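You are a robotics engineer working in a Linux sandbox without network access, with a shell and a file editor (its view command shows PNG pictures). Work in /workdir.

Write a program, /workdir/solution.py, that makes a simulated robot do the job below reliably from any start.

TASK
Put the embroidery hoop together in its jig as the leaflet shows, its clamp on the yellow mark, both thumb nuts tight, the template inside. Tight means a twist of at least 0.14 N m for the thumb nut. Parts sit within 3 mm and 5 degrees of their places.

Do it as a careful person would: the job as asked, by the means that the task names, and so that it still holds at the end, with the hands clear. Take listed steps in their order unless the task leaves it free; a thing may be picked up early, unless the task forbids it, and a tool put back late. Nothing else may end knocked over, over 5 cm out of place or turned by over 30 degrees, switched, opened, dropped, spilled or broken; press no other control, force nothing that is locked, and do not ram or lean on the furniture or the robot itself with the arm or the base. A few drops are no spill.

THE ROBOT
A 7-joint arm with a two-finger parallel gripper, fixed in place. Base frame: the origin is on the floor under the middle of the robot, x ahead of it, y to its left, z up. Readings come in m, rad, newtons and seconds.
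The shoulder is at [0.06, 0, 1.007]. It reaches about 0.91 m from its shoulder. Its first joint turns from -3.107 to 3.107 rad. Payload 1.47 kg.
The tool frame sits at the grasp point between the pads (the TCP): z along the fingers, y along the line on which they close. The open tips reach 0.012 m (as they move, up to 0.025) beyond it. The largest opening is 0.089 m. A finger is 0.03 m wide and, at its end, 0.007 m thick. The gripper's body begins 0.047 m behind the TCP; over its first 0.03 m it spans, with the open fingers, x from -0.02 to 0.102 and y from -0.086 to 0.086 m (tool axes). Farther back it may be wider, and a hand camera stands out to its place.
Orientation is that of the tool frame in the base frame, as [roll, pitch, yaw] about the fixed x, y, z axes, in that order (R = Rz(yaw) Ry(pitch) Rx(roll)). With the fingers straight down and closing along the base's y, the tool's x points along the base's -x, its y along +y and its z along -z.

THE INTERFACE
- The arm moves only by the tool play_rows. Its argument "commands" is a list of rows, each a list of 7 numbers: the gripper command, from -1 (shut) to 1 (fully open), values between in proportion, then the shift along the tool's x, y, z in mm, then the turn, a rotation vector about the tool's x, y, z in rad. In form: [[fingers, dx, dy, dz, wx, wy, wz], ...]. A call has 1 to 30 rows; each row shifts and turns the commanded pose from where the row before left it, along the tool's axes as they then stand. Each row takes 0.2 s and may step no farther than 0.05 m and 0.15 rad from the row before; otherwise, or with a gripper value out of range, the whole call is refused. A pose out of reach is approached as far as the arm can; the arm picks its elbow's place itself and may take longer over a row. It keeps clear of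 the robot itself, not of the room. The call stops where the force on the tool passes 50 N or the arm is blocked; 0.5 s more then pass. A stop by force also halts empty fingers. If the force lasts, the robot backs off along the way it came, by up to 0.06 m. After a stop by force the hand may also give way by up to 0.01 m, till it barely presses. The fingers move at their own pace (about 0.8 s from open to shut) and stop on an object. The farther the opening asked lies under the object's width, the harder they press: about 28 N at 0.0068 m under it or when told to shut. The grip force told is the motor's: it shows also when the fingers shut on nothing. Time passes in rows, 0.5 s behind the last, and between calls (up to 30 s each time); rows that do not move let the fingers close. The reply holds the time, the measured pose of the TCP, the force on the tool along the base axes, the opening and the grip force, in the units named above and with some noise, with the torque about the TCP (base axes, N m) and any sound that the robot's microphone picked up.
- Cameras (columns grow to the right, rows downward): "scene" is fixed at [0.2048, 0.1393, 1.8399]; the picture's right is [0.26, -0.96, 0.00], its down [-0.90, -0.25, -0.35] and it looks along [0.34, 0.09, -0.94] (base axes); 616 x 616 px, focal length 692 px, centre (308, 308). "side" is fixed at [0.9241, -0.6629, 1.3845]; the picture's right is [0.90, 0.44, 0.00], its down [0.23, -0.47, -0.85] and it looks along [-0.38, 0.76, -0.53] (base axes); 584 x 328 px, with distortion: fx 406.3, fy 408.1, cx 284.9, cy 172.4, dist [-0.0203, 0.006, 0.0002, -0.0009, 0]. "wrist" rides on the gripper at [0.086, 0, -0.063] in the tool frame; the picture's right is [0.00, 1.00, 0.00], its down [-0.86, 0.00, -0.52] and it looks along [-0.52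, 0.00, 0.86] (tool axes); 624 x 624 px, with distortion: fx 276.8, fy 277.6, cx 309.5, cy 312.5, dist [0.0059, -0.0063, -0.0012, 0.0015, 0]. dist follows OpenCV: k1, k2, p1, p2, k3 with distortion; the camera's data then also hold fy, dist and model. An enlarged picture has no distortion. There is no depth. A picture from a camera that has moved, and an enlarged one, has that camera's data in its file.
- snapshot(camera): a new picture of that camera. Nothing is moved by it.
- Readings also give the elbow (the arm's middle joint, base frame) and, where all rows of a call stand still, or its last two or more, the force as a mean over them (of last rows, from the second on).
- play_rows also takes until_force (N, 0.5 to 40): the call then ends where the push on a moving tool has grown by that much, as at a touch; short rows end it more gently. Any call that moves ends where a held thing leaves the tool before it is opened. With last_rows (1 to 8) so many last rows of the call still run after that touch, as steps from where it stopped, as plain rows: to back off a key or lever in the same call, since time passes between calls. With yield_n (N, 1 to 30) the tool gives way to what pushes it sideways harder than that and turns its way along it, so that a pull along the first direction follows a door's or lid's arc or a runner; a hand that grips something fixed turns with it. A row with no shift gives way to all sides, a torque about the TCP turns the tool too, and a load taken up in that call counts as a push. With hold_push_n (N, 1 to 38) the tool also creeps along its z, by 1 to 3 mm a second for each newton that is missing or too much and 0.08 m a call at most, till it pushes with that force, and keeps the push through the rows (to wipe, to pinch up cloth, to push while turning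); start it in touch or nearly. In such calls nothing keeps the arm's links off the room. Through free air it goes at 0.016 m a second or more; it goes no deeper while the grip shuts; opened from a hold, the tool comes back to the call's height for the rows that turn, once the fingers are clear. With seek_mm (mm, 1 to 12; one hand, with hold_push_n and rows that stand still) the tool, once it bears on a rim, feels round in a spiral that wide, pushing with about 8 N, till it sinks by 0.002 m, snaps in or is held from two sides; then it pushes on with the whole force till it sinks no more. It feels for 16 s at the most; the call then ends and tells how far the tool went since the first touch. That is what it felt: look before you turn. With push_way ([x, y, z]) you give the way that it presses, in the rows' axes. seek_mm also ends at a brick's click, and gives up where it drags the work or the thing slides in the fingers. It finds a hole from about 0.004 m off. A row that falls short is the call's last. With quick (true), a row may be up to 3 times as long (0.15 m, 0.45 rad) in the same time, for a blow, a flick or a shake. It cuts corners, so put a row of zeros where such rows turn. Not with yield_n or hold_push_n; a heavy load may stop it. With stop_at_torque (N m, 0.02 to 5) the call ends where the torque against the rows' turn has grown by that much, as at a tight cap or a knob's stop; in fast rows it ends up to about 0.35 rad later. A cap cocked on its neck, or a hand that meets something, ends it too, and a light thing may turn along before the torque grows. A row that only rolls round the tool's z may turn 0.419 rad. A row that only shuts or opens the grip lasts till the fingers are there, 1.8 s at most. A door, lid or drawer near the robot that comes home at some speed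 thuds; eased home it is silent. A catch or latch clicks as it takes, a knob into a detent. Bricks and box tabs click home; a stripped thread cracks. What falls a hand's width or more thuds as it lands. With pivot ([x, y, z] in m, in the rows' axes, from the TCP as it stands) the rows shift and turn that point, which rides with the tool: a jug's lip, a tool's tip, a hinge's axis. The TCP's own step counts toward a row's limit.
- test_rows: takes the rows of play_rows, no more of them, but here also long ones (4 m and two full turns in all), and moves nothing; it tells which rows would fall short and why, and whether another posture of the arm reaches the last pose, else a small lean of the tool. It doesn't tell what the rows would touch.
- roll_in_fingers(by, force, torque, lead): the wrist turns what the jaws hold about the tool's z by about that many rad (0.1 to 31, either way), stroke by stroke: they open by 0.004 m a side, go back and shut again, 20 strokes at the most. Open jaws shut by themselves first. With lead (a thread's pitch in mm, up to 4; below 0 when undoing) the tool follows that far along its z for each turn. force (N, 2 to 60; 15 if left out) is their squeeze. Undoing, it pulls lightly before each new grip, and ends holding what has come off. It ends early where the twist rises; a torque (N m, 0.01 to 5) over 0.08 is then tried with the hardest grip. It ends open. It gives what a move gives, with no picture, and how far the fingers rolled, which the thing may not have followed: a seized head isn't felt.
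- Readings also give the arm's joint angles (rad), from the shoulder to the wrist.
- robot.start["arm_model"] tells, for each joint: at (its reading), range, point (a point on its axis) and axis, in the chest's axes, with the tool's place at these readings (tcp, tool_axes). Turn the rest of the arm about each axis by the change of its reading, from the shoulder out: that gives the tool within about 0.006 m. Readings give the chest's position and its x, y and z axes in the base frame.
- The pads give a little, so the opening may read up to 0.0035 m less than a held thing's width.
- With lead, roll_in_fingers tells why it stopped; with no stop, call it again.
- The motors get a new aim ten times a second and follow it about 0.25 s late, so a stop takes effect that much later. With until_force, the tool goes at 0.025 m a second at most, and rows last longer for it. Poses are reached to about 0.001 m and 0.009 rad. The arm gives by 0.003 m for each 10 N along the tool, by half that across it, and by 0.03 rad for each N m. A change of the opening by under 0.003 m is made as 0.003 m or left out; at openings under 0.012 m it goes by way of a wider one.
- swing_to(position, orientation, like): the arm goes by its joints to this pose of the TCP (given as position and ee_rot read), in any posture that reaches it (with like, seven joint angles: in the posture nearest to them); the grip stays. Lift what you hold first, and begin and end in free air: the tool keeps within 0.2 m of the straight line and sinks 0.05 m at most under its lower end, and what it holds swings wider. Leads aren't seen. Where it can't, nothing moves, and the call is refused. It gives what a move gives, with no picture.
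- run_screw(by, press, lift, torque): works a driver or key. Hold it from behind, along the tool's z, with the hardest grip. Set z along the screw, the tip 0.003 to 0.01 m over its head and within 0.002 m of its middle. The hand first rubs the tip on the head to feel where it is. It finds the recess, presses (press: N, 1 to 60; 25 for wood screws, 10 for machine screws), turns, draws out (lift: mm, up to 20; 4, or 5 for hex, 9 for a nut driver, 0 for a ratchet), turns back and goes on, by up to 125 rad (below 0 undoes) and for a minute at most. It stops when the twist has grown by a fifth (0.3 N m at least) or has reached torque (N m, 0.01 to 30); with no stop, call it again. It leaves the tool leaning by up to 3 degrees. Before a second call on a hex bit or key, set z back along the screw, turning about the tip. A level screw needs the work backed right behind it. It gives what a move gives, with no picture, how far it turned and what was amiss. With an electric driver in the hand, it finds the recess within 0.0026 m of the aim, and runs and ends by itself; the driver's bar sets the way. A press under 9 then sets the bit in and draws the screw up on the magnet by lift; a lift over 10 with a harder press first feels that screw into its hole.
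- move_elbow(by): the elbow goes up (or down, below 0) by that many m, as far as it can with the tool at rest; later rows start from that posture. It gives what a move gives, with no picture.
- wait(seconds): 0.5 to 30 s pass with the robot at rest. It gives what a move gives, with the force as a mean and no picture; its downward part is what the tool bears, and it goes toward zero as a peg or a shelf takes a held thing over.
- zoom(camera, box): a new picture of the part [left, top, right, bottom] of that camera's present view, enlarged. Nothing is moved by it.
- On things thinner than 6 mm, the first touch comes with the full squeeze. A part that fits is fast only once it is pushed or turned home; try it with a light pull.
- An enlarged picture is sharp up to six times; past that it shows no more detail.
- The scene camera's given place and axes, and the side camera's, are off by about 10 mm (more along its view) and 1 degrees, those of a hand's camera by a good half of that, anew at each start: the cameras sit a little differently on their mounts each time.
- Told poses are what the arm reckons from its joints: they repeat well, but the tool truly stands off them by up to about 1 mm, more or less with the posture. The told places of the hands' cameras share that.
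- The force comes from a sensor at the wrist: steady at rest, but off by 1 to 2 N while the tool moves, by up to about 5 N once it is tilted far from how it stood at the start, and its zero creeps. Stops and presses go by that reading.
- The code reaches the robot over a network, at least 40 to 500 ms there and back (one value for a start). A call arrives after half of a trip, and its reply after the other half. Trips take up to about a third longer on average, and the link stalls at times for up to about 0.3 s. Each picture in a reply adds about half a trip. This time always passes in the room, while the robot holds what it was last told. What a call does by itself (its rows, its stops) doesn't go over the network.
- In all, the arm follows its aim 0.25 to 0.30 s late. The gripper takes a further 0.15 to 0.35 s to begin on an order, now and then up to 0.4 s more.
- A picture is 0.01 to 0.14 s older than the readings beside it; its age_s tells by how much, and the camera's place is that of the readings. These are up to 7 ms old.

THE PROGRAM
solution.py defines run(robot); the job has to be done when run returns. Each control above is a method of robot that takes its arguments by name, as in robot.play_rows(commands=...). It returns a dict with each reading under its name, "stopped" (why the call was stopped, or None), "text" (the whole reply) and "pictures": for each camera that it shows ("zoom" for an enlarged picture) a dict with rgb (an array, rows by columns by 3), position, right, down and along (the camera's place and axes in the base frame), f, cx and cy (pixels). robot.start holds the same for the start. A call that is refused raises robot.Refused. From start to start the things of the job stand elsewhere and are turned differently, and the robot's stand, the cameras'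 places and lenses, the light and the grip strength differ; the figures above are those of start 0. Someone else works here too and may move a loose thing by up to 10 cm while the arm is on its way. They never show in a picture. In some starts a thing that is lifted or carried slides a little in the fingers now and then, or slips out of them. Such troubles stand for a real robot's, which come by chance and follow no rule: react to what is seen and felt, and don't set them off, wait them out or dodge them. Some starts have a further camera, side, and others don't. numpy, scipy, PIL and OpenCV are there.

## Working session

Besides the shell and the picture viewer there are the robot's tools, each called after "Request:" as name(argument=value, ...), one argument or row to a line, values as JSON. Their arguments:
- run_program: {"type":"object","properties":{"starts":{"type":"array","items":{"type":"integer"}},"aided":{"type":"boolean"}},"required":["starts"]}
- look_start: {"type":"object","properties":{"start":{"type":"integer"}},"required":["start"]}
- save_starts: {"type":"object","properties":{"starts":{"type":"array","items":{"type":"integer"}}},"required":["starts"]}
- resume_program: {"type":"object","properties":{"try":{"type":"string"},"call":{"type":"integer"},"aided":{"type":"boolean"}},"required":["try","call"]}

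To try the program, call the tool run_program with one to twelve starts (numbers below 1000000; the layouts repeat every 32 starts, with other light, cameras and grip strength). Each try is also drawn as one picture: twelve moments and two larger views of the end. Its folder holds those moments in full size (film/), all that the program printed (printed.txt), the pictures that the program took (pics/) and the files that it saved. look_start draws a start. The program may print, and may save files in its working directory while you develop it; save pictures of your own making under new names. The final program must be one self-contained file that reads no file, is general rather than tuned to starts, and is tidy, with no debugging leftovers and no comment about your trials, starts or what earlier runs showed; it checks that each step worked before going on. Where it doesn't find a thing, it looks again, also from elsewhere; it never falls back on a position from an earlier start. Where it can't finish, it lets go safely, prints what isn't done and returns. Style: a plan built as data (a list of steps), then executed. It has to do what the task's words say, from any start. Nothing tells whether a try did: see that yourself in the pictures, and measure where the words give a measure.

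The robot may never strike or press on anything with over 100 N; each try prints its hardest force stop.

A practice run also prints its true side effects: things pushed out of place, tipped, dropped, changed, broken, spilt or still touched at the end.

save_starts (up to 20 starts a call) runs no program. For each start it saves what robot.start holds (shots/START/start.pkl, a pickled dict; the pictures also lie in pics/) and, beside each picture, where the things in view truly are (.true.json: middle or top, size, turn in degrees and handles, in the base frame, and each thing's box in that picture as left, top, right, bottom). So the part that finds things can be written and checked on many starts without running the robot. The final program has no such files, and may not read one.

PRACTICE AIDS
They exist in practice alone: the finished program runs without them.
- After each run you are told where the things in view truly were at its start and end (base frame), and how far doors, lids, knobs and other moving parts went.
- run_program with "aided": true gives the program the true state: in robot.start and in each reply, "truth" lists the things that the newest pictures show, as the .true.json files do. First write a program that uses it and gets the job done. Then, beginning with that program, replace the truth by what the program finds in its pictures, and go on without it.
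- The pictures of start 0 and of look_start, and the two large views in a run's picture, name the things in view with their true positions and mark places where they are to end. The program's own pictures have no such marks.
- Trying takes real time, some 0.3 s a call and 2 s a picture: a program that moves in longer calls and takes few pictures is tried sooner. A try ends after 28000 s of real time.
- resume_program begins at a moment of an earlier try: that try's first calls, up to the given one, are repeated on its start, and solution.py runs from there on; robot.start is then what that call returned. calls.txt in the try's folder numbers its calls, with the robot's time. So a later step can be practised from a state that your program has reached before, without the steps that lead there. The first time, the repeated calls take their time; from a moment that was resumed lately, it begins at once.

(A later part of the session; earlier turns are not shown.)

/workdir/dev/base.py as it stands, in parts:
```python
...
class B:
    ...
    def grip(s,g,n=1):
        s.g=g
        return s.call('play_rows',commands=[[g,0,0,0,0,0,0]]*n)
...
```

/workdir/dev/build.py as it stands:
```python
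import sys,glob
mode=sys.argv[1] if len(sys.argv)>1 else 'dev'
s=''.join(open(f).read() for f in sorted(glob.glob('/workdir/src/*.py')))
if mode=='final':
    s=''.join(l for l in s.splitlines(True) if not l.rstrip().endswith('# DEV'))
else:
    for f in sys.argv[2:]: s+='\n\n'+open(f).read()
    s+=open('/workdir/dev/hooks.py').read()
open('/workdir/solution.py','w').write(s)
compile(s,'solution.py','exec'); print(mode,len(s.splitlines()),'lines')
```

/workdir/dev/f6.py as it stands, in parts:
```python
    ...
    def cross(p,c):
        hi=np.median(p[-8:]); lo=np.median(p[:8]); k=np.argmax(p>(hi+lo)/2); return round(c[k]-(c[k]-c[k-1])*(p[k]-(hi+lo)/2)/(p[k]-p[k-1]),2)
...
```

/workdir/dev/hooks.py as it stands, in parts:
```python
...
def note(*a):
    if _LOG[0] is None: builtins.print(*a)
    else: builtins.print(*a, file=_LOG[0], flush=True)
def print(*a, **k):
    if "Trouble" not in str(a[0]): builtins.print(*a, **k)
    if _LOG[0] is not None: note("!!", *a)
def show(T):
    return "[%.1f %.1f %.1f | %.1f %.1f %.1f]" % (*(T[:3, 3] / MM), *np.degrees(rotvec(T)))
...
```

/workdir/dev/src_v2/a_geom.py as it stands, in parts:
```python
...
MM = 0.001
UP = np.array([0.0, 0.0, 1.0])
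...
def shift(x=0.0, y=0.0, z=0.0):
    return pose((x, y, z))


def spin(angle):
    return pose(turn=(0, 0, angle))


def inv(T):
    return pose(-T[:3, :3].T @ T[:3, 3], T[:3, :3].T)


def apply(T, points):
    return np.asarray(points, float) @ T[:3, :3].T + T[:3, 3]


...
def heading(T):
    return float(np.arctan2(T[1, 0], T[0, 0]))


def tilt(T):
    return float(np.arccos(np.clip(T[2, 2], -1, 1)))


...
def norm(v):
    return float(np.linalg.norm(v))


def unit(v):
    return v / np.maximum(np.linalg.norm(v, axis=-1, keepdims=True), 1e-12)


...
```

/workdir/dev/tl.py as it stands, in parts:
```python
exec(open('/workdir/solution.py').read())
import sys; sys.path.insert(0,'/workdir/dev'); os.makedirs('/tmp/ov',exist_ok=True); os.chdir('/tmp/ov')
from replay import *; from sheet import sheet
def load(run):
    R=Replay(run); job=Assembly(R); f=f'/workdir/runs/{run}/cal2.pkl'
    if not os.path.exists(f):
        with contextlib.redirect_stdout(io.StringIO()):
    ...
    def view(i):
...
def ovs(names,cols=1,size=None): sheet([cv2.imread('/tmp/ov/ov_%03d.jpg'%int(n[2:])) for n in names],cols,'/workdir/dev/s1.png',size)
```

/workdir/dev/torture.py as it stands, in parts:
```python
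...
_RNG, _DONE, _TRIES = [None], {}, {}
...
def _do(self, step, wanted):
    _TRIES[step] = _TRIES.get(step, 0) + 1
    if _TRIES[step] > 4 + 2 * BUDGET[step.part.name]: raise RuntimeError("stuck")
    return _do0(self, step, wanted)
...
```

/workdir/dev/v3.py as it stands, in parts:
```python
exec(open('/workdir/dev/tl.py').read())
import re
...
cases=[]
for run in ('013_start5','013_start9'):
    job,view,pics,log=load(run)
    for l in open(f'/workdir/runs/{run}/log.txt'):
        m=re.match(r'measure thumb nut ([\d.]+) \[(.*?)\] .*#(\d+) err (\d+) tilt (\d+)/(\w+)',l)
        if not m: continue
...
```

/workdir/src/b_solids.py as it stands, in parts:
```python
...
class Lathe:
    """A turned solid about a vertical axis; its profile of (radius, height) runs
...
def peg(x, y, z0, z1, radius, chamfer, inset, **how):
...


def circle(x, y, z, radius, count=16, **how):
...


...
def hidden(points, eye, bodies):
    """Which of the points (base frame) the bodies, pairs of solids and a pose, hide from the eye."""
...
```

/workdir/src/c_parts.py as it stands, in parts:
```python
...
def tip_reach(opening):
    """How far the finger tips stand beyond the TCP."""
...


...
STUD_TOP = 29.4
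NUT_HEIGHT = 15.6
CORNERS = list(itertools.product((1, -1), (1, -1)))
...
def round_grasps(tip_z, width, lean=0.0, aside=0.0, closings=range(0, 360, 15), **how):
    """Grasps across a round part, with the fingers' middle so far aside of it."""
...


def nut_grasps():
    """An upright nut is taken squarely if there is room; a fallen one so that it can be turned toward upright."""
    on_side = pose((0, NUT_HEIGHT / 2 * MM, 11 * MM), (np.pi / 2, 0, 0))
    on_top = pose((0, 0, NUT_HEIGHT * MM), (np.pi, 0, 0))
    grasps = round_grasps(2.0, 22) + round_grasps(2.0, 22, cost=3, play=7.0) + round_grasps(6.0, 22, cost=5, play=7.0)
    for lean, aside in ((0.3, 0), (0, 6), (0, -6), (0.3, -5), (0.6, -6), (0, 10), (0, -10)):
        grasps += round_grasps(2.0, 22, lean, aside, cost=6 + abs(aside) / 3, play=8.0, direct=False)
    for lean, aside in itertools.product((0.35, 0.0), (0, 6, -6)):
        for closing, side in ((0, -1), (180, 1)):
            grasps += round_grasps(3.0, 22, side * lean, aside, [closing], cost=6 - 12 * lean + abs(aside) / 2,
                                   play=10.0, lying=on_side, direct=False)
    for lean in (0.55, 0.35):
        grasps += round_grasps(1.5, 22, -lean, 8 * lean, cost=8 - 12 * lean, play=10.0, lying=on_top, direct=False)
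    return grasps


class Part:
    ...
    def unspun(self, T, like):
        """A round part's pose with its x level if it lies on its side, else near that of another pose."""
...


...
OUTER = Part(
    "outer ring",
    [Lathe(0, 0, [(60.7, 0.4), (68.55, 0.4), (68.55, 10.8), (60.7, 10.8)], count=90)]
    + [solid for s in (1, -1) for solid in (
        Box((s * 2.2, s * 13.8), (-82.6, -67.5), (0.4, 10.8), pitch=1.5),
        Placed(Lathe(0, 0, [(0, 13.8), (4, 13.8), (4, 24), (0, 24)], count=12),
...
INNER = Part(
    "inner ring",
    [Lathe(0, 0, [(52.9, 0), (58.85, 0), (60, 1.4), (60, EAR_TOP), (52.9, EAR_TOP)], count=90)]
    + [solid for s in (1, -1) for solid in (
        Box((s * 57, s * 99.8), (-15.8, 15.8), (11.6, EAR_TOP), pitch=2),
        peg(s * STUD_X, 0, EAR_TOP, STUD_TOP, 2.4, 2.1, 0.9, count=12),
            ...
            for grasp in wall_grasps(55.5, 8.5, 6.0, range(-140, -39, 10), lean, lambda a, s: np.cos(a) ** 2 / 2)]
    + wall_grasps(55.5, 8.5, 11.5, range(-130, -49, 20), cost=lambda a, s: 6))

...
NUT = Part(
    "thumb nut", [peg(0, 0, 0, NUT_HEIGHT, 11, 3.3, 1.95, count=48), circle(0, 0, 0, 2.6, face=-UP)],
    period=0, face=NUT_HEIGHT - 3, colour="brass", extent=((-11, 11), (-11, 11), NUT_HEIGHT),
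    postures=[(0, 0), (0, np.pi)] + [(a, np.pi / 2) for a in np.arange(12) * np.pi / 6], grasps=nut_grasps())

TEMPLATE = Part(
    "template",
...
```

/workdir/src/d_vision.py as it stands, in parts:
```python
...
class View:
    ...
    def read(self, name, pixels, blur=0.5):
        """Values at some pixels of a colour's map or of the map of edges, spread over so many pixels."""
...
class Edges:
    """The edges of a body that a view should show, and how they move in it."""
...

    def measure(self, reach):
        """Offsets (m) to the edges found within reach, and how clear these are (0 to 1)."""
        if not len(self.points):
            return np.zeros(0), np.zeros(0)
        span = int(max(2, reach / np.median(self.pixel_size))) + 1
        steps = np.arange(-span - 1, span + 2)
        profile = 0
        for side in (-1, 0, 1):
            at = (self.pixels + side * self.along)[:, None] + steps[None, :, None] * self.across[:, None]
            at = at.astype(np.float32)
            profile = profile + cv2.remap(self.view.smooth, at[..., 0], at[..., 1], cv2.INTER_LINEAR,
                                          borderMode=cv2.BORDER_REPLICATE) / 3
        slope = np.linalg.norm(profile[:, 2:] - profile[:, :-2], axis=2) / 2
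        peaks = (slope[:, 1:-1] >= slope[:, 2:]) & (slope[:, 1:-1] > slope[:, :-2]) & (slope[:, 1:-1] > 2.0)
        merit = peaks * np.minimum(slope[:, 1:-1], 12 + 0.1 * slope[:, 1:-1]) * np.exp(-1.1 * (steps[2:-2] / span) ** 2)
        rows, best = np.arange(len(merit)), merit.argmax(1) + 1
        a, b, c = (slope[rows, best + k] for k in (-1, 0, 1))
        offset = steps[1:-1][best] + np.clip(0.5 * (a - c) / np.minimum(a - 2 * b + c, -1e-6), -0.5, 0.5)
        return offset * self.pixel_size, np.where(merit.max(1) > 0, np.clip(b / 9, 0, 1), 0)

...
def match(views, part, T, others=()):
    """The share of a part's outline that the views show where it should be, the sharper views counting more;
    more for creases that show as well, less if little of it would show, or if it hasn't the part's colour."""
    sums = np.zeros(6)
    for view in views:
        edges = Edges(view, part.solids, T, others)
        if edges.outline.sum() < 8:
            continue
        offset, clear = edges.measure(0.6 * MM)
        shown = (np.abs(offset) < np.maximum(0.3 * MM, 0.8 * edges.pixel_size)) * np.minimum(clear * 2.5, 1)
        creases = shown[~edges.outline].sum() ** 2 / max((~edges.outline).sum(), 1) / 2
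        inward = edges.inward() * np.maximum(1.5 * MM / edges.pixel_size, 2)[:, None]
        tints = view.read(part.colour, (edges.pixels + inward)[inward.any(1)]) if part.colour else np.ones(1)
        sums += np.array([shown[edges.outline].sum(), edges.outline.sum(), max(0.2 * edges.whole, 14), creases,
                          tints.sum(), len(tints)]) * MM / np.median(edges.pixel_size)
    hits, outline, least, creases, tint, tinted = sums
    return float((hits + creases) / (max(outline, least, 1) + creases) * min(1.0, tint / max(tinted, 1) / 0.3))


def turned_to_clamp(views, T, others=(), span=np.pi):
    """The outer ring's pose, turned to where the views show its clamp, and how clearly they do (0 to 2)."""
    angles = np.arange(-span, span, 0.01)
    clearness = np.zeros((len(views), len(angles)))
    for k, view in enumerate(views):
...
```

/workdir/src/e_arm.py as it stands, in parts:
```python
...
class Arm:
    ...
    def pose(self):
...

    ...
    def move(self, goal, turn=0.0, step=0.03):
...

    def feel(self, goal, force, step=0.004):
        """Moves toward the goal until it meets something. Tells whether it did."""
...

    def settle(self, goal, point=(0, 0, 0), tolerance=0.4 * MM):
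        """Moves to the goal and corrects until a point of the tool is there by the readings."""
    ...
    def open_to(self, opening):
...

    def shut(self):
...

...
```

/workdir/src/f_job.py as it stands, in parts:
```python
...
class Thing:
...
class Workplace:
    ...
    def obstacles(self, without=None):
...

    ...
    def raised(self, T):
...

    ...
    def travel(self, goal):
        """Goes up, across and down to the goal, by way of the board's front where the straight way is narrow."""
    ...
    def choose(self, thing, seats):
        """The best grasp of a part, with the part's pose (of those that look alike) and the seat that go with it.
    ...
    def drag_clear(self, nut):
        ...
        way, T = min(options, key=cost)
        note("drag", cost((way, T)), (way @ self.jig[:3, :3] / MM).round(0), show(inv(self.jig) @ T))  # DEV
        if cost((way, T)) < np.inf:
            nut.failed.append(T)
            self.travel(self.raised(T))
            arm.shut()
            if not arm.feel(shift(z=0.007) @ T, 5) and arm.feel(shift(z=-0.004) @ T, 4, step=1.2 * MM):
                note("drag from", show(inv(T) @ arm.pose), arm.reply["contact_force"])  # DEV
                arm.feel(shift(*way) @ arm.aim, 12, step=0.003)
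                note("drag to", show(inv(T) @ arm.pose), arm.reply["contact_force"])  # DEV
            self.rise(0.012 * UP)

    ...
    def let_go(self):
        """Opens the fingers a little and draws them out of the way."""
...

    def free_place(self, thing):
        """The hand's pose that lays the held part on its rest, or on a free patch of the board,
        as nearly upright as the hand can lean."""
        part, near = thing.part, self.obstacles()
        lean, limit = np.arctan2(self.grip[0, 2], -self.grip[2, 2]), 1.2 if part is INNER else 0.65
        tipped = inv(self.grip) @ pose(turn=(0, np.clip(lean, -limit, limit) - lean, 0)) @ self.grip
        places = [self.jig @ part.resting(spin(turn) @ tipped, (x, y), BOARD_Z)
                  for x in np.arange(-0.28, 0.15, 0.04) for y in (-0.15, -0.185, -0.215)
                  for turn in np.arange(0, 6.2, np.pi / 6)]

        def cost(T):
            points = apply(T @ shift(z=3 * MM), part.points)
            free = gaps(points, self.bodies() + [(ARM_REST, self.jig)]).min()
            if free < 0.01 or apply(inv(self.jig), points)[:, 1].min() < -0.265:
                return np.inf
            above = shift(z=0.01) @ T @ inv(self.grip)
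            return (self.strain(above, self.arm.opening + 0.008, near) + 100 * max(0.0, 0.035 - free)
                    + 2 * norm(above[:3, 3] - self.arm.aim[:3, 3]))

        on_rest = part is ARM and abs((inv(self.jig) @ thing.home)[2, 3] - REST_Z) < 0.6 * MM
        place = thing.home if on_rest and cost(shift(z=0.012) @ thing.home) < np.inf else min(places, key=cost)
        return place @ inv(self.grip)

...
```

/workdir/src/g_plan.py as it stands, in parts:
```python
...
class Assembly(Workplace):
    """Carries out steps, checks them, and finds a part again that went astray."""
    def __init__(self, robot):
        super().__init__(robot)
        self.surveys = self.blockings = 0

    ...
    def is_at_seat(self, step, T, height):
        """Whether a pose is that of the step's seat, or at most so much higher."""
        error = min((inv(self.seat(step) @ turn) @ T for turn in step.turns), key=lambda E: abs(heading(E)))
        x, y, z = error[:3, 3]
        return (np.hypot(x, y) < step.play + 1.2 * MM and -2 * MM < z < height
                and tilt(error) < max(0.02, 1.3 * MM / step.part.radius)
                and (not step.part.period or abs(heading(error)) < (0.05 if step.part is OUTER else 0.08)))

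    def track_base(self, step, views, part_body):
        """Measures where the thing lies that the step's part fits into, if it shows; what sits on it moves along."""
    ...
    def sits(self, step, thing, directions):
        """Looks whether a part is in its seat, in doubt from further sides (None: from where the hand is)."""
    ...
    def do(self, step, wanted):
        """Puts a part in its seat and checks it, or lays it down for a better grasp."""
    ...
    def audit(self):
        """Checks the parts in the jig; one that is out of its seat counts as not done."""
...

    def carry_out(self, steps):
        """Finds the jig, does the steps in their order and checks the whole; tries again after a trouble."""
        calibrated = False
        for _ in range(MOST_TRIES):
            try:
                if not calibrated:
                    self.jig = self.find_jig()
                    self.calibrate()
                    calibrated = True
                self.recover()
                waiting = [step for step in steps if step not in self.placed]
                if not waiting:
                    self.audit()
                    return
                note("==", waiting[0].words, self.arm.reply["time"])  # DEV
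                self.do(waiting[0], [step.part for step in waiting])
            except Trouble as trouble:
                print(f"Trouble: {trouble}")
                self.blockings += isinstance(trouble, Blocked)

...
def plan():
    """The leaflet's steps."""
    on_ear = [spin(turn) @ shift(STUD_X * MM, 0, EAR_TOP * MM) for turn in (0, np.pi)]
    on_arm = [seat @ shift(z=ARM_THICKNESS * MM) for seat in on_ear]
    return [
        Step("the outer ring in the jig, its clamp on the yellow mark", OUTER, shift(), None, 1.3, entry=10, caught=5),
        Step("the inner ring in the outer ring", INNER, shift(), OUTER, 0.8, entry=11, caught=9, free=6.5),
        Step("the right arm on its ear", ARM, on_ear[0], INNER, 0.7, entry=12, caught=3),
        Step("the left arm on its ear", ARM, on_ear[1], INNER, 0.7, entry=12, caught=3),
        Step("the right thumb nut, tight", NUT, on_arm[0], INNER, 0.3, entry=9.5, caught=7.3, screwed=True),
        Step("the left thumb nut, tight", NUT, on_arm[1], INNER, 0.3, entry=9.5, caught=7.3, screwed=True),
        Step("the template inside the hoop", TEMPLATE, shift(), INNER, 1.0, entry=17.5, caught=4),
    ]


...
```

```bash
cd /workdir && python - <<'E'
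def sub(p,a,b,n=1):
    s=open(p).read(); assert s.count(a)==n,(p,a,s.count(a)); open(p,'w').write(s.replace(a,b))
c='src/c_parts.py'
sub(c,'NUT_HEIGHT = 15.6','NUT_HEIGHT = 16.0')
sub(c,'''    "thumb nut", [peg(0, 0, 0, NUT_HEIGHT, 11, 3.3, 1.95, count=48), circle(0, 0, 0, 2.6, face=-UP)],
    period=0, face=NUT_HEIGHT - 3, colour="brass", extent=((-11, 11), (-11, 11), NUT_HEIGHT),
''','''    "thumb nut",
    [Lathe(0, 0, [(0, 0), (10, 0), (11, 1), (11, NUT_HEIGHT - 3.2), (9, NUT_HEIGHT), (0, NUT_HEIGHT)], count=48),
     circle(0, 0, 0, 3.5, face=-UP)],
    period=0, face=NUT_HEIGHT - 3, colour="brass", extent=((-11, 11), (-11, 11), NUT_HEIGHT),
''')
sub(c,'''    for lean, aside in itertools.product((0.35, 0.0), (0, 6, -6)):
        for closing, side in ((0, -1), (180, 1)):
            grasps += round_grasps(3.0, 22, side * lean, aside, [closing], cost=6 - 12 * lean + abs(aside) / 2,
                                   play=10.0, lying=on_side, direct=False)
''','''    for aside in (0, 6, -6):
        for closing, lean, cost in ((180, -0.35, 1), (180, -0.15, 4), (0, 0.7, 2), (0, 0.35, 10), (180, 0.2, 10)):
            grasps += round_grasps(2.5, 22, lean, aside, [closing], cost=cost + abs(aside) / 2,
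                                   play=9.0, lying=on_side, direct=False)
        for tip_z, lean in itertools.product((3.0, 8.0, 12.5), (0, 0.3)):
            grasps += round_grasps(tip_z, NUT_HEIGHT, lean, 1.5 * aside, [90, 270], cost=11 + (tip_z + abs(aside)) / 4,
                                   play=8.0, lying=on_side, direct=False)
''')
d='src/d_vision.py'
sub(d,'''    def measure(self, reach):
        """Offsets (m)''','''    def apart_from(self, others):
        """Which points don't show close beside something that stands in front of them."""
        aside = 1.2 * MM * self.across @ self.view.camera[:3, :2].T
        nearer = self.points + 4 * MM * unit(self.view.eye - self.points)
        return ~(hidden(nearer + aside, self.view.eye, others) | hidden(nearer - aside, self.view.eye, others))

    def measure(self, reach):
        """Offsets (m)''')
sub(d,'''    more for creases that show as well, less if little of it would show, or if it hasn't the part's colour."""
    sums = np.zeros(6)
    for view in views:
        edges = Edges(view, part.solids, T, others)
        if edges.outline.sum() < 8:
            continue
        offset, clear = edges.measure(0.6 * MM)
        shown = (np.abs(offset) < np.maximum(0.3 * MM, 0.8 * edges.pixel_size)) * np.minimum(clear * 2.5, 1)
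        creases = shown[~edges.outline].sum() ** 2 / max((~edges.outline).sum(), 1) / 2
        inward = edges.inward() * np.maximum(1.5 * MM / edges.pixel_size, 2)[:, None]
        tints = view.read(part.colour, (edges.pixels + inward)[inward.any(1)]) if part.colour else np.ones(1)
        sums += np.array([shown[edges.outline].sum(), edges.outline.sum(), max(0.2 * edges.whole, 14), creases,
                          tints.sum(), len(tints)]) * MM / np.median(edges.pixel_size)
    hits, outline, least, creases, tint, tinted = sums
    return float((hits + creases) / (max(outline, least, 1) + creases) * min(1.0, tint / max(tinted, 1) / 0.3))
''','''    more for creases that show as well, less if little of it would show, or if it hasn't the part's colour.
    Only its creases tell a nut's top from its bottom, so there the missing ones count against it."""
    sums = np.zeros(7)
    for view in views:
        edges = Edges(view, part.solids, T, others)
        plain = edges.apart_from(others)
        outline, creases = plain & edges.outline, plain & ~edges.outline
        if outline.sum() < 8:
            continue
        offset, clear = edges.measure(0.6 * MM)
        shown = (np.abs(offset) < np.maximum(0.3 * MM, 0.8 * edges.pixel_size)) * np.minimum(clear * 2.5, 1)
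        bonus = shown[creases].sum() ** 2 / max(creases.sum(), 1) / 2
        penalty = (part is NUT) * (1 - shown[creases]).sum() ** 2 / max(creases.sum(), 1) / 2
        inward = edges.inward() * np.maximum(1.5 * MM / edges.pixel_size, 2)[:, None]
        tints = view.read(part.colour, (edges.pixels + inward)[inward.any(1)]) if part.colour else np.ones(1)
        sums += np.array([shown[outline].sum(), outline.sum(), max(0.2 * edges.whole, 18), bonus, penalty,
                          tints.sum(), len(tints)]) * MM / np.median(edges.pixel_size)
    hits, expected, least, bonus, penalty, tint, tinted = sums
    share = (hits + bonus) / (max(expected, least, 1) + bonus + penalty)
    return float(share * min(1.0, tint / max(tinted, 1) / 0.3))
''')
f='src/f_job.py'
sub(f,'''        part, near = thing.part, self.obstacles()
        lean, limit = np.arctan2(self.grip[0, 2], -self.grip[2, 2]), 1.2 if part is INNER else 0.65
        tipped = inv(self.grip) @ pose(turn=(0, np.clip(lean, -limit, limit) - lean, 0)) @ self.grip
''','''        part, near = thing.part, self.obstacles()
        up = self.grip[:3, 2] if abs(self.grip[1, 2]) < 0.7 else -UP
        lean = np.arctan2(up[0], -up[2])
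        up = apply(pose(turn=(0, lean - np.clip(lean, -0.3, 0.85 if part is NUT else 1.2), 0)), up) @ self.grip[:3, :3]
        tipped = pose(turn=unit(np.cross(up, UP)) * np.arccos(np.clip(up[2], -1, 1)))
''')
sub(f,'''                arm.feel(shift(*way) @ arm.aim, 12, step=0.003)
''','''                arm.move(shift(z=-1.5 * MM) @ arm.aim)
                note("drag pressed", show(inv(T) @ arm.pose), arm.reply["contact_force"])  # DEV
                arm.feel(shift(*way) @ arm.aim, 12, step=0.003)
''')
g='src/g_plan.py'
sub(g,'''        x, y, z = error[:3, 3]
        return (np.hypot(x, y) < step.play + 1.2 * MM and -2 * MM < z < height
                and tilt(error) < max(0.02, 1.3 * MM / step.part.radius)
                and (not step.part.period or abs(heading(error)) < (0.05 if step.part is OUTER else 0.08)))
''','''        x, y, z = error[:3, 3]
        askew = 0.05 if step.part is OUTER and step not in self.placed else 0.08
        return (np.hypot(x, y) < step.play + 1.2 * MM and -2 * MM < z < height
                and tilt(error) < max(0.02, 1.3 * MM / step.part.radius)
                and (not step.part.period or abs(heading(error)) < askew))
''')
sub(g,'OUTER, shift(), None, 1.3, entry','OUTER, shift(), None, 2.6, entry')
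sub(g,'''    def carry_out(self, steps):''','''    def true_up(self):
        """Slides the finished hoop by its inner ring, if that brings its parts nearer their places.
        Tells whether it did."""
        arm, ring = self.arm, next(t for t in self.placed.values() if t.part is INNER)
        here = np.array([thing.middle for thing in self.placed.values()])
        there = np.array([apply(self.jig @ step.seat, step.part.middle) for step in self.placed])
        levers = (here - here.mean(0)) * [1, 1, 0]
        angle = np.cross(levers, there - here)[:, 2].sum() / (levers ** 2).sum()
        slide = shift(*there.mean(0)[:2]) @ spin(angle) @ shift(*-here.mean(0)[:2])
        before, after = (np.linalg.norm((points - there)[:, :2], axis=1).max() for points in (here, apply(slide, here)))
        note("true up", round(before / MM, 1), round(after / MM, 1), show(inv(self.jig) @ slide @ self.jig))  # DEV
        if before < max(1.8 * MM, after + 0.6 * MM) or self.slides == 3:
            return False
        self.slides += 1
        self.slide_hoop(ring, slide)
        return True

    def slide_hoop(self, ring, slide):
        arm = self.arm
        grasp, T, _ = self.choose(ring, [ring.pose])
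        if grasp is None:
            return
        goal, tips = shift(z=MM) @ T @ grasp.pose, (0, 0, tip_reach(grasp.width))
        self.travel(self.raised(goal))
        arm.open_to(grasp.opening)
        if not arm.feel(goal, 5):
            arm.settle(goal, tips)
            arm.shut()
            arm.settle(slide @ goal, tips)
            for thing in self.placed.values():
                thing.pose = slide @ thing.pose
        self.let_go()

    def carry_out(self, steps):''')
sub(g,'''        arm, ring = self.arm, next(t for t in self.placed.values() if t.part is INNER)
''','')
sub(g,'''        self.slide_hoop(ring, slide)
''','''        self.slide_hoop(slide)
''')
sub(g,'''    def slide_hoop(self, ring, slide):
        arm = self.arm
''','''    def slide_hoop(self, slide):
        arm, ring = self.arm, next(t for t in self.placed.values() if t.part is INNER)
''')
sub(g,'self.surveys = self.blockings = 0','self.surveys = self.blockings = self.slides = 0')
sub(g,'''                if not waiting:
                    self.audit()
                    return
                note("==", waiting[0].words, self.arm.reply["time"])  # DEV
                self.do(waiting[0], [step.part for step in waiting])
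''','''                if waiting:
                    note("==", waiting[0].words, self.arm.reply["time"])  # DEV
                    self.do(waiting[0], [step.part for step in waiting])
                else:
                    self.audit()
                    if not self.true_up():
                        return
''')
E
python dev/build.py dev; cat > dev/v6.py <<'E'
exec(open('/workdir/dev/tl.py').read())
import re
DRAW=False
# nut measurements again with the new model
for run in ('013_start5','013_start9'):
    job,view,pics,log=load(run); steps=plan()
    for s in steps[:4]: job.placed[s]=Thing(s.part,job.jig@s.seat)
    for l in open(f'/workdir/runs/{run}/log.txt'):
        if l.startswith('== the left thumb'): job.placed[steps[4]]=Thing(NUT,shift(0,0,0.004)@job.jig@shift(0.0009,0.0008)@steps[4].seat)
        m=re.match(r'measure thumb nut ([\d.]+) \[(.*?)\] .*#(\d+) err (\d+) tilt (\d+)/(\w+)',l)
        if not m: continue
        v=[float(x) for x in m[2].replace('|','').split()]; i=int(m[3])
        T=job.jig@pose(np.array(v[:3])*MM,np.radians(v[3:]))
        snaps=[j for j,k in pics if k=='s' and j<i]
        views=[view(snaps[-1]),view(i)] if snaps[-1]==i-1 and i-snaps[-2]>2 else [view(i),view(snaps[-2]),view(snaps[-1])]
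        th=Thing(NUT,T)
        with contextlib.redirect_stdout(io.StringIO()): q=job.measure(th,views,0.005)
        print(run,i,'was',m[1],'err',m[4],m[5],m[6],'now %.2f tilt %.0f'%(q,np.degrees(tilt(th.pose))),'moved %.1f'%(norm(th.middle-apply(T,NUT.middle))/MM))
E
time python dev/v6.py
```

```text
dev 1937 lines
013_start5 285 was 0.96 err 1 0 0 now 0.97 tilt 0 moved 0.3
013_start5 290 was 1.0 err 1 0 0 now 0.99 tilt 0 moved 0.5
013_start5 312 was 0.99 err 1 1 0 now 0.99 tilt 1 moved 0.6
013_start5 317 was 1.0 err 1 1 0 now 0.99 tilt 1 moved 0.4
013_start5 322 was 0.99 err 1 1 0 now 0.99 tilt 1 moved 0.6
013_start5 345 was 0.86 err 1 180 180 now 0.96 tilt 180 moved 0.9
013_start5 367 was 0.93 err 1 180 180 now 0.96 tilt 180 moved 1.3
013_start5 372 was 0.87 err 0 180 180 now 0.95 tilt 180 moved 1.1
013_start5 394 was 0.88 err 1 180 180 now 0.94 tilt 180 moved 0.6
013_start5 416 was 0.93 err 1 180 180 now 0.91 tilt 180 moved 1.4
013_start5 421 was 0.88 err 1 180 180 now 0.95 tilt 180 moved 1.1
013_start5 444 was 0.48 err 24 90 0 now 0.98 tilt 0 moved 24.1
013_start5 445 was 0.88 err 1 180 180 now 0.92 tilt 180 moved 0.4
013_start5 451 was 0.96 err 1 180 180 now 0.95 tilt 180 moved 0.8
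013_start5 456 was 0.87 err 1 180 180 now 0.96 tilt 180 moved 0.6
013_start5 481 was 0.9 err 1 90 90 now 0.97 tilt 90 moved 0.6
013_start5 486 was 0.86 err 1 90 90 now 0.94 tilt 90 moved 0.4
013_start5 491 was 0.9 err 1 90 90 now 0.93 tilt 90 moved 0.5
013_start5 514 was 0.96 err 1 92 90 now 0.98 tilt 90 moved 1.3
013_start5 519 was 0.97 err 1 92 90 now 0.96 tilt 90 moved 1.3
013_start5 524 was 0.98 err 1 92 90 now 0.95 tilt 90 moved 1.2
013_start5 550 was 0.85 err 1 90 90 now 0.96 tilt 90 moved 0.5
013_start5 555 was 0.88 err 1 90 90 now 0.95 tilt 90 moved 0.4
013_start5 560 was 0.94 err 2 90 90 now 0.93 tilt 90 moved 2.3
013_start5 582 was 0.92 err 0 92 90 now 0.95 tilt 91 moved 0.4
013_start5 587 was 0.92 err 1 92 90 now 0.95 tilt 90 moved 1.0
013_start5 592 was 0.99 err 1 92 90 now 0.95 tilt 92 moved 0.5
013_start5 620 was 0.89 err 1 90 90 now 0.99 tilt 90 moved 0.4
013_start5 625 was 0.86 err 1 90 90 now 0.94 tilt 90 moved 0.4
013_start5 630 was 0.9 err 2 90 90 now 0.94 tilt 90 moved 2.1
013_start5 654 was 0.89 err 1 90 90 now 0.96 tilt 90 moved 0.4
013_start9 262 was 0.83 err 3 175 17 now 0.88 tilt 12 moved 3.0
013_start9 279 was 0.82 err 1 18 16 now 0.97 tilt 18 moved 0.3
013_start9 285 was 0.91 err 0 18 16 now 0.92 tilt 18 moved 0.2
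013_start9 290 was 0.96 err 0 18 16 now 0.94 tilt 18 moved 0.4
013_start9 313 was 0.89 err 2 4 0 now 0.96 tilt 0 moved 0.4
013_start9 335 was 0.92 err 2 0 0 now 0.93 tilt 0 moved 0.2
013_start9 340 was 0.97 err 2 0 0 now 0.98 tilt 0 moved 0.5
013_start9 364 was 0.96 err 2 0 0 now 0.97 tilt 0 moved 0.3
013_start9 386 was 0.95 err 2 0 0 now 0.95 tilt 0 moved 0.3
013_start9 391 was 0.97 err 1 0 0 now 0.97 tilt 0 moved 0.5
013_start9 412 was 0.89 err 1 2 0 now 0.95 tilt 2 moved 0.4
013_start9 434 was 0.92 err 1 2 0 now 0.93 tilt 2 moved 0.3
013_start9 439 was 0.98 err 1 2 0 now 0.93 tilt 2 moved 0.5
013_start9 468 was 0.99 err 2 0 0 now 1.00 tilt 0 moved 0.3
013_start9 473 was 0.97 err 2 0 0 now 0.97 tilt 0 moved 0.5
013_start9 496 was 0.74 err 1 89 90 now 0.90 tilt 89 moved 0.4
013_start9 497 was 0.77 err 1 87 90 now 0.82 tilt 90 moved 0.8
013_start9 531 was 0.96 err 1 90 90 now 0.96 tilt 90 moved 0.6
013_start9 565 was 0.94 err 2 90 90 now 0.93 tilt 90 moved 0.7
013_start9 599 was 0.71 err 32 90 0 now 0.00 tilt 90 moved 0.0
013_start9 600 was 0.8 err 2 90 90 now 0.89 tilt 90 moved 0.5
013_start9 634 was 0.84 err 28 90 0 now 0.00 tilt 90 moved 0.0
013_start9 660 was 0.78 err 27 90 0 now 0.00 tilt 90 moved 0.0
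013_start9 693 was 0.79 err 28 104 0 now 0.00 tilt 104 moved 0.0
013_start9 727 was 0.67 err 27 90 0 now 0.94 tilt 44 moved 13.4
013_start9 728 was 0.67 err 27 90 0 now 0.58 tilt 89 moved 13.5
013_start9 729 was 0.87 err 1 89 90 now 0.92 tilt 89 moved 0.5
real	1m41.316s
user	2m42.113s
sys	0m0.305s
```

```bash
cd /workdir && python - <<'E'
def sub(p,a,b,n=1):
    s=open(p).read(); assert s.count(a)==n,(p,a,s.count(a)); open(p,'w').write(s.replace(a,b))
d='src/d_vision.py'
sub(d,"    sums = np.zeros(7)\n","    sums, tints = np.zeros(5), []\n")
sub(d,'''        tints = view.read(part.colour, (edges.pixels + inward)[inward.any(1)]) if part.colour else np.ones(1)
        sums += np.array([shown[outline].sum(), outline.sum(), max(0.2 * edges.whole, 18), bonus, penalty,
                          tints.sum(), len(tints)]) * MM / np.median(edges.pixel_size)
    hits, expected, least, bonus, penalty, tint, tinted = sums
    share = (hits + bonus) / (max(expected, least, 1) + bonus + penalty)
    return float(share * min(1.0, tint / max(tinted, 1) / 0.3))
''','''        if part.colour and inward.any():
            tints.append(min(1.0, view.read(part.colour, (edges.pixels + inward)[inward.any(1)]).mean() / 0.3))
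        sharpness = MM / np.median(edges.pixel_size)
        sums += sharpness * np.array([shown[outline].sum(), outline.sum(), max(0.2 * edges.whole, 18), bonus, penalty])
    hits, expected, least, bonus, penalty = sums
    return float((hits + bonus) / (max(expected, least, 1) + bonus + penalty) * np.mean(tints or 1.0))
''')
E
python dev/build.py dev; cat > dev/v7.py <<'E'
exec(open('/workdir/dev/tl.py').read())
DRAW=False
for run in ('011_start0','011_start7'):
    job,view,pics,log=load(run); steps=plan()
    for s in steps: job.placed[s]=Thing(s.part,job.jig@s.seat)
    pairs=[(a[0],b[0]) for a,b in zip(pics,pics[1:]) if a[1]=='s' and b[1]=='z'][-8:]
    for (i,j),s in zip(pairs,[steps[-1]]+steps[::-1]):
        job.pictures_of=lambda pts:[view(i),view(j)]
        print(i,job.sits(s,job.placed[s],(None,)))
    job.slide_hoop=lambda s:None
    job.true_up()
    print(os.popen(f'grep "^check" /workdir/runs/{run}/log.txt | tail -8').read())
    ring=job.placed[steps[1]]
    job.choose(ring,[ring.pose])
    for T in (pose((0.0753,-0.0511,0.011),np.radians([88.8,16,16.1])),pose((0.041,0.0,0.011),np.radians([90,0,0])),pose((0.0,-0.049,0.011),np.radians([-90,0,0])),pose((0.12,-0.15,-0.005),np.radians([-90,0,0]))):
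        job.placed.pop(steps[-1],None)
        th=Thing(NUT,NUT.unspun(job.jig@T,job.jig)); t=time.time(); g,Tn,_=job.choose(th,[]); print(g and g.width,time.time()-t)
        if g:
            job.grip=inv(g.pose); job.held=th; job.arm.aim=Tn@g.pose; t=time.time()
            P=job.free_place(th); print('place',show(inv(job.jig)@P),'nut tilt',np.degrees(tilt(P@job.grip)),'hand',180-np.degrees(tilt(P)),time.time()-t); job.held=None
E
time python dev/v7.py; python dev/v6.py | awk '$6>3||$10<0.85'
```

```text
dev 1937 lines
base 0.9 [-0.0 0.6 0.1 | -0.0 0.0 0.3] 
check template 0.84 [-0.1 -0.4 0.1 | -0.0 0.0 0.0] middle off [-0.1  0.2] 
382 True
base 0.94 [0.1 0.6 0.1 | -0.0 0.0 0.4] 
check template 0.81 [0.1 -0.3 0.1 | -0.0 -0.0 -0.0] middle off [0.2 0.3] 
387 True
base 0.6 [-0.0 0.6 0.0 | -0.0 0.0 0.3] 
check thumb nut 0.9 [0.2 0.1 0.0 | -0.0 -0.0 -0.0] middle off [ 0.2 -0. ] 
391 True
base 0.62 [0.1 0.6 0.0 | -0.0 0.0 0.4] 
check thumb nut 0.86 [0.2 -0.2 0.0 | -0.0 -0.0 -0.0] middle off [0.3 0.9] 
395 True
base 0.65 [-0.0 0.7 0.0 | -0.0 0.0 0.3] 
check hoop arm 0.85 [-0.2 -0.4 0.1 | 0.0 -0.0 1.1] middle off [-0.2  0.2] 
399 True
base 0.64 [0.1 0.6 0.0 | -0.0 -0.0 0.3] 
check hoop arm 0.83 [-0.2 -0.6 0.1 | -0.0 -0.0 2.2] middle off [-0.2  1.9] 
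403 True
base 0.83 [-0.2 0.1 0.1 | -0.0 0.0 0.0] 
check inner ring 0.91 [0.2 0.6 0.1 | -0.0 0.0 0.4] middle off [-0.   0.7] 
407 True
check outer ring 0.92 [-0.1 0.1 0.2 | -0.0 0.0 0.0] middle off [-0.1  0.1] 
411 True
true up 1.9 0.5 [-0.1 -0.5 0.0 | 0.0 0.0 -0.5]
check template 0.85 [-0.1 -0.4 0.2 | -0.0 0.0 -0.0] jig [-0.1 0.2 0.2 | -0.0 0.0 0.3] ov51
check template 0.81 [0.1 -0.3 0.1 | -0.0 -0.0 -0.0] jig [0.2 0.3 0.1 | -0.0 -0.0 0.4] ov53
check thumb nut 0.86 [0.6 0.5 -0.0 | 0.0 -0.0 -0.0] jig [0.5 0.3 -0.0 | 0.0 -0.0 0.3] ov55
check thumb nut 0.8 [0.5 -0.5 0.0 | -0.0 -0.0 0.0] jig [0.6 0.5 0.0 | -0.0 -0.0 0.4] ov57
check hoop arm 0.83 [-0.2 -0.4 0.1 | 0.0 0.0 1.2] jig [-0.2 -0.7 0.1 | 0.0 0.0 1.5] ov59
check hoop arm 0.83 [-0.2 -0.6 0.1 | -0.0 -0.0 2.2] jig [-0.1 0.4 0.1 | -0.0 -0.0 2.6] ov61
check inner ring 0.85 [0.2 0.6 0.1 | -0.0 0.0 0.3] jig [-0.0 0.7 0.1 | -0.0 0.0 0.3] ov63
check outer ring 0.84 [-0.1 0.1 0.2 | -0.0 0.0 0.1] jig [-0.1 0.1 0.2 | -0.0 0.0 0.1] ov64

choose thumb nut 23.41 [-0.0 20.0 16.6 | 83.8 -83.8 58.6] rolls 2.24 False
0.022 0.1596546173095703
place [72.3 -163.4 10.7 | -125.9 -72.7 -57.0] nut tilt 21.245064584301243 hand 48.70141258611994 1.5968735218048096
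choose thumb nut 36.7 [-7.3 29.4 8.0 | 89.3 13.5 13.5] rolls 1.14 False
0.016 0.055771589279174805
place [41.2 -148.7 28.0 | -165.0 -72.0 0.0] nut tilt 90.0 hand 0.0 1.4114925861358643
None 0.06189131736755371
choose thumb nut 22.53 [-0.0 20.0 16.6 | 83.8 -83.8 58.6] rolls -0.67 False
0.022 0.20150494575500488
place [112.3 -163.4 10.7 | -125.9 -72.7 -57.0] nut tilt 21.245064584301243 hand 48.70141258611994 1.593229055404663
base 0.91 [0.4 -0.0 0.1 | -0.0 -0.0 -0.4] 
check template 0.76 [0.2 -0.4 0.1 | -0.0 0.0 0.0] middle off [ 0.5 -0.4] 
427 True
base 0.94 [-0.0 -0.1 0.1 | -0.0 -0.0 -0.4] 
check template 0.79 [0.3 -0.3 0.1 | -0.0 -0.0 0.0] middle off [ 0.3 -0.4] 
432 True
base 0.62 [-0.1 -0.1 0.0 | -0.0 -0.0 -0.4] 
check thumb nut 0.88 [0.2 0.1 0.0 | 0.0 0.0 0.0] middle off [ 0.2 -0.4] 
436 True
base 0.61 [0.1 -0.1 0.0 | -0.0 -0.0 -0.4] 
check thumb nut 0.92 [0.1 -0.2 0.0 | -0.0 -0.0 0.0] middle off [ 0.2 -0.8] 
440 True
base 0.66 [-0.0 -0.1 0.0 | -0.0 -0.0 -0.5] 
check hoop arm 0.9 [0.0 0.4 0.1 | 0.0 -0.0 -0.8] middle off [ 0.  -0.8] 
444 True
base 0.66 [0.0 -0.1 0.0 | -0.0 -0.0 -0.4] 
check hoop arm 0.84 [-0.4 -0.9 0.1 | -0.0 -0.0 0.7] middle off [-0.3 -1.3] 
448 True
base 0.87 [-0.1 -0.5 0.1 | -0.0 -0.0 -0.0] 
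check inner ring 0.91 [0.1 0.5 0.0 | -0.0 -0.0 -0.4] middle off [-0. -0.] 
452 True
check outer ring 0.92 [-0.1 -0.5 0.1 | -0.0 -0.0 -0.0] middle off [-0.1 -0.5] 
456 True
true up 1.3 0.4 [-0.0 0.3 0.0 | 0.0 0.0 0.5]
check template 0.75 [0.2 -0.4 0.1 | -0.0 0.0 0.0] jig [0.5 -0.4 0.1 | -0.0 0.0 -0.4] ov65
check template 0.78 [0.3 -0.3 0.1 | -0.0 -0.0 0.0] jig [0.3 -0.4 0.1 | -0.0 -0.0 -0.4] ov67
check thumb nut 0.91 [0.4 0.4 -0.0 | 0.0 -0.0 -0.0] jig [0.5 -0.1 -0.0 | 0.0 -0.0 -0.4] ov69
check thumb nut 0.83 [0.5 -0.5 -0.0 | -0.0 -0.0 -0.0] jig [0.5 -1.1 -0.0 | -0.0 -0.0 -0.4] ov71
check hoop arm 0.85 [0.0 0.4 0.1 | 0.0 -0.0 -0.8] jig [0.0 -0.1 0.1 | 0.0 -0.0 -1.3] ov73
check hoop arm 0.85 [-0.3 -0.9 0.1 | -0.0 -0.1 0.7] jig [-0.3 -1.5 0.1 | -0.0 -0.1 0.3] ov75
check inner ring 0.85 [0.1 0.4 0.0 | -0.1 -0.0 -0.4] jig [-0.0 -0.1 0.0 | -0.1 -0.0 -0.4] ov77
check outer ring 0.83 [-0.1 -0.5 0.2 | -0.0 -0.0 -0.0] jig [-0.1 -0.5 0.2 | -0.0 -0.0 -0.0] ov78

choose thumb nut 24.28 [-0.0 20.0 16.6 | 83.8 -83.8 58.6] rolls 2.49 False
0.022 0.16251015663146973
place [72.3 -163.4 10.7 | -125.9 -72.7 -57.0] nut tilt 21.245064584301243 hand 48.70141258611994 1.6215877532958984
choose thumb nut 36.76 [-7.3 29.4 8.0 | 89.3 13.5 13.5] rolls 1.39 False
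0.016 0.06021237373352051
place [40.4 -148.3 28.0 | -140.7 -112.3 0.0] nut tilt 90.0 hand 0.0 1.4377937316894531
None 0.06006431579589844
choose thumb nut 23.26 [-0.0 20.0 16.6 | 83.8 -83.8 58.6] rolls -0.41 False
0.022 0.16375231742858887
place [112.3 -163.4 10.7 | -125.9 -72.7 -57.0] nut tilt 21.245064584301243 hand 48.70141258611994 1.5131871700286865
013_start5 444 was 0.48 err 24 90 0 now 0.98 tilt 0 moved 24.1
013_start9 497 was 0.77 err 1 87 90 now 0.82 tilt 90 moved 0.8
013_start9 599 was 0.71 err 32 90 0 now 0.00 tilt 90 moved 0.0
013_start9 634 was 0.84 err 28 90 0 now 0.00 tilt 90 moved 0.0
013_start9 660 was 0.78 err 27 90 0 now 0.00 tilt 90 moved 0.0
013_start9 693 was 0.79 err 28 104 0 now 0.00 tilt 104 moved 0.0
013_start9 727 was 0.67 err 27 90 0 now 0.94 tilt 44 moved 13.4
013_start9 728 was 0.67 err 27 90 0 now 0.51 tilt 90 moved 0.0
real	0m23.078s
user	0m30.056s
sys	0m0.334s
```

```bash
cd /workdir && sed -i 's/wall_grasps(55.5, 8.5, 11.5, range/wall_grasps(55.5, 8.5, 12.7, range/' src/c_parts.py && sed -i 's/goal, tips = shift(z=MM) @ T @ grasp.pose, /goal, tips = T @ grasp.pose, /' src/g_plan.py && python dev/build.py dev && cat > dev/v8.py <<'E'
exec(open('/workdir/dev/tl.py').read())
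job,view,pics,log=load('013_start9'); steps=plan()
for s in steps[:4]: job.placed[s]=Thing(s.part,job.jig@s.seat)
job.placed[steps[4]]=Thing(NUT,shift(0,0,0.004)@job.jig@shift(0.0009,0.0008)@steps[4].seat)
job.choose(job.placed[steps[1]],[job.placed[steps[1]].pose])
print([p for p in pics if 715<p[0]<730])
T=job.jig@pose(np.array([102.6,-4.5,11])*MM,np.radians([60.8,-81.1,-81.1]))
snaps=[j for j,k in pics if k=='s' and j<727]
job.measure(Thing(NUT,T),[view(727),view(snaps[-2]),view(snaps[-1])],0.005)
ovs(['ov1'])
E
python dev/v8.py
```

```text
dev 1937 lines
choose inner ring 7.9 [35.7 -42.5 37.1 | 169.1 61.6 0.0] rolls 0.46 0.46
[(723, 's'), (726, 's'), (727, 'z'), (728, 'z'), (729, 'z')]
measure thumb nut 0.61 [79.2 -1.4 25.0 | 79.1 84.6 63.0] [0.51, 0.32, 0.61]  ov1
```

View /workdir/dev/s1.png

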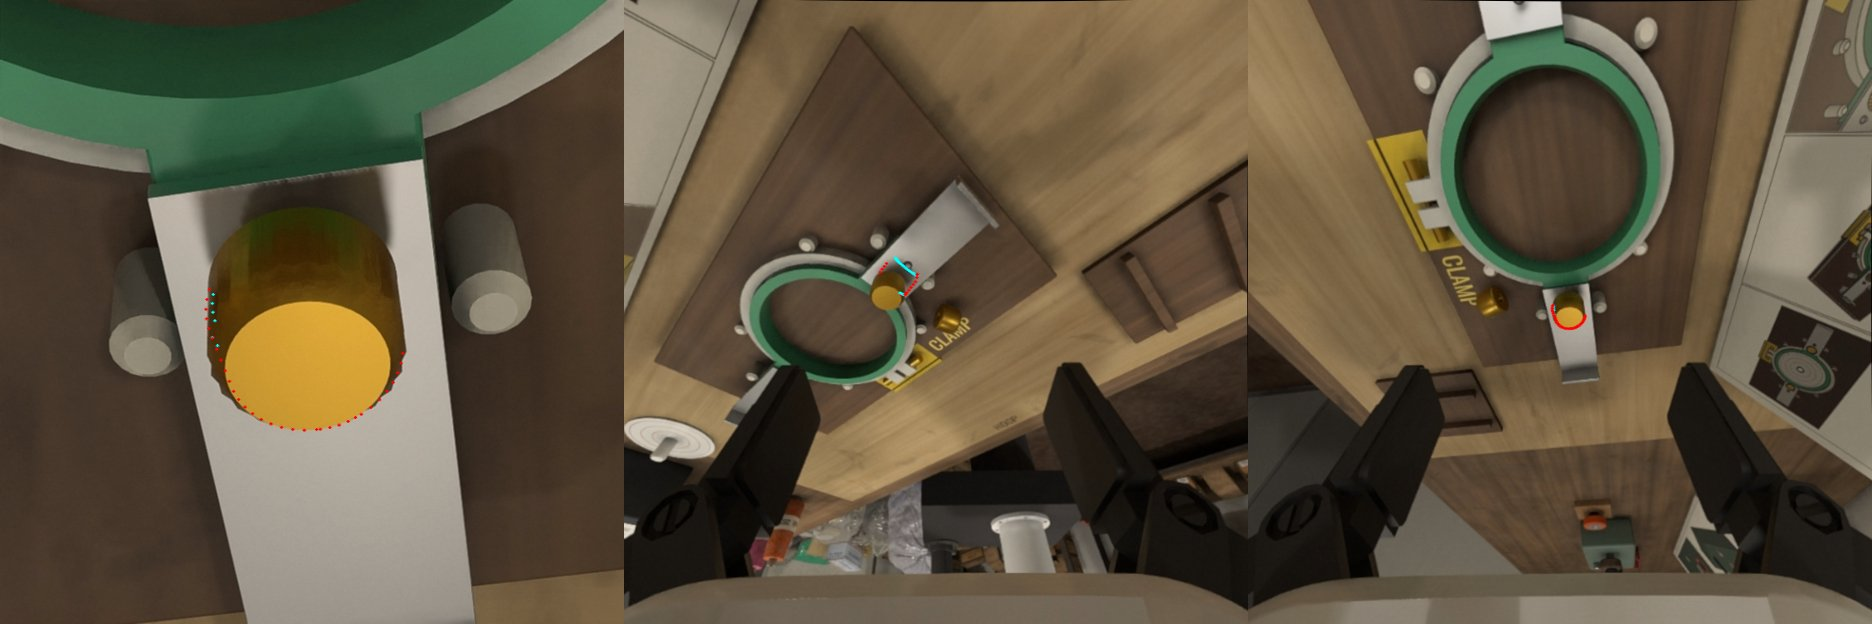

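```bash
cd /workdir && sed -i 's/^BUDGET = .*/BUDGET = {"outer ring": 0, "inner ring": 0, "hoop arm": 0, "thumb nut": 2, "template": 3}/; s/4 + 2 \* BUDGET/5 + 3 * BUDGET/' dev/torture.py && cat >> dev/torture.py <<'E'
_true_up0 = Assembly.true_up
def _true_up(self):
    if not _DONE.get("slid"):
        _DONE["slid"] = 1
        self.slide_hoop(self.jig @ shift(0.003, 0.0005) @ inv(self.jig))
        return True
    return _true_up0(self)
Assembly.true_up = _true_up
E
python dev/build.py dev dev/torture.py
```

```text
dev 1990 lines
```

Request:
run_program(
  starts=[15,2],
  aided=true,
)

```text
start 15: the program ran to its end; ended at 1578 s after 838 calls; force stops 0; side effects: none; picture: runs/014_start15/film.png
truly, at the start (base frame, m): outer ring middle [0.337, 0.199, 0.751], turned -94.0 degrees; inner ring middle [0.905, -0.037, 0.761], turned -28.0 degrees; hoop arm middle [0.671, -0.1, 0.769], turned -45.0 degrees; hoop arm middle [0.715, -0.056, 0.769], turned -45.0 degrees; centring template middle [0.418, 0.397, 0.76], turned 74.0 degrees; thumb nut middle [0.515, -0.011, 0.754], turned -35.0 degrees; thumb nut middle [0.431, 0.031, 0.751], turned -122.0 degrees; purple banded cone middle [0.259, 0.438, 0.787], turned -105.0 degrees; order label middle [0.311, 0.559, 0.815], turned -45.0 degrees; orange banded cone middle [0.204, 0.383, 0.787], turned 115.0 degrees; teal banded cone middle [0.204, 0.494, 0.787], turned -175.0 degrees; pink banded cone middle [0.149, 0.438, 0.787], turned 45.0 degrees; label feeder middle [0.33, 0.577, 0.777], turned -45.0 degrees; order carton right wall middle [0.113, 0.601, 0.744], turned to 2.0 degrees (shut 90.0, open 0.0); order carton right top flap middle [0.18, 0.668, 0.744], turned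 to -0.0 degrees (shut 90.0, open 0.0); order carton back wall middle [0.092, 0.622, 0.751], turned to 178.0 degrees (shut 90.0, open 0.0)
truly, at the end (base frame, m): outer ring middle [0.642, 0.201, 0.767], turned -45.0 degrees; inner ring middle [0.647, 0.207, 0.777], turned -45.0 degrees; hoop arm middle [0.572, 0.284, 0.787], turned 134.0 degrees; hoop arm middle [0.723, 0.132, 0.787], turned -45.0 degrees; centring template middle [0.647, 0.207, 0.776], turned 70.0 degrees; thumb nut middle [0.699, 0.155, 0.795], turned 102.0 degrees; thumb nut middle [0.595, 0.26, 0.795], turned 67.0 degrees; hoop jig middle [0.646, 0.207, 0.763], turned -45.0 degrees; hoop board middle [0.668, 0.23, 0.743], turned -45.0 degrees
truly, parts that move: order carton right wall turns from 90 (shut) to 0 (open) degrees: 2 at the start, 2 to 2 on the way, 2 at the end; order carton right top flap turns from 90 (shut) to 0 (open) degrees: -0 at the start, -0 to -0 on the way, -0 at the end; order carton back wall turns from 90 (shut) to 0 (open) degrees: 178 at the start, 178 to 178 on the way, 178 at the end; order carton right bottom flap turns from 90 (shut) to 0 (open) degrees: -0 at the start, -0 to -0 on the way, -0 at the end; order carton back bottom flap turns from 90 (shut) to 0 (open) degrees: 0 at the start, 0 to 0 on the way, 0 at the end
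calls 839 cpu 220

start 2: the program ran to its end; ended at 1488 s after 1027 calls; force stops 2, the hardest at 50 N; side effects: none; picture: runs/014_start2/film.png
truly, at the start (base frame, m): outer ring middle [0.285, 0.256, 0.751], turned 32.0 degrees; inner ring middle [0.892, 0.032, 0.761], turned -162.0 degrees; hoop arm middle [0.636, -0.064, 0.769], turned -45.0 degrees; hoop arm middle [0.68, -0.021, 0.769], turned -45.0 degrees; centring template middle [0.487, 0.541, 0.76], turned 23.0 degrees; thumb nut middle [0.404, 0.12, 0.754], turned -97.0 degrees; thumb nut middle [0.378, 0.466, 0.754], turned 143.0 degrees; hoop jig middle [0.61, 0.242, 0.763], turned -45.0 degrees; arm rest middle [0.658, -0.043, 0.753], turned -45.0 degrees
truly, at the end (base frame, m): outer ring middle [0.608, 0.238, 0.767], turned -45.0 degrees; inner ring middle [0.612, 0.244, 0.777], turned 135.0 degrees; hoop arm middle [0.537, 0.319, 0.787], turned 136.0 degrees; hoop arm middle [0.688, 0.168, 0.787], turned -45.0 degrees; centring template middle [0.613, 0.243, 0.776], turned -86.0 degrees; thumb nut middle [0.665, 0.192, 0.795], turned 129.0 degrees; thumb nut middle [0.56, 0.296, 0.795], turned 80.0 degrees; hoop jig middle [0.611, 0.242, 0.763], turned -45.0 degrees; hoop board middle [0.633, 0.265, 0.743], turned -45.0 degrees
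truly, parts that move: order carton right wall turns from 90 (shut) to 0 (open) degrees: 2 at the start, 2 to 2 on the way, 2 at the end; order carton right bottom flap turns from 90 (shut) to 0 (open) degrees: -0 at the start, -0 to -0 on the way, -0 at the end
calls 1028 cpu 250
```

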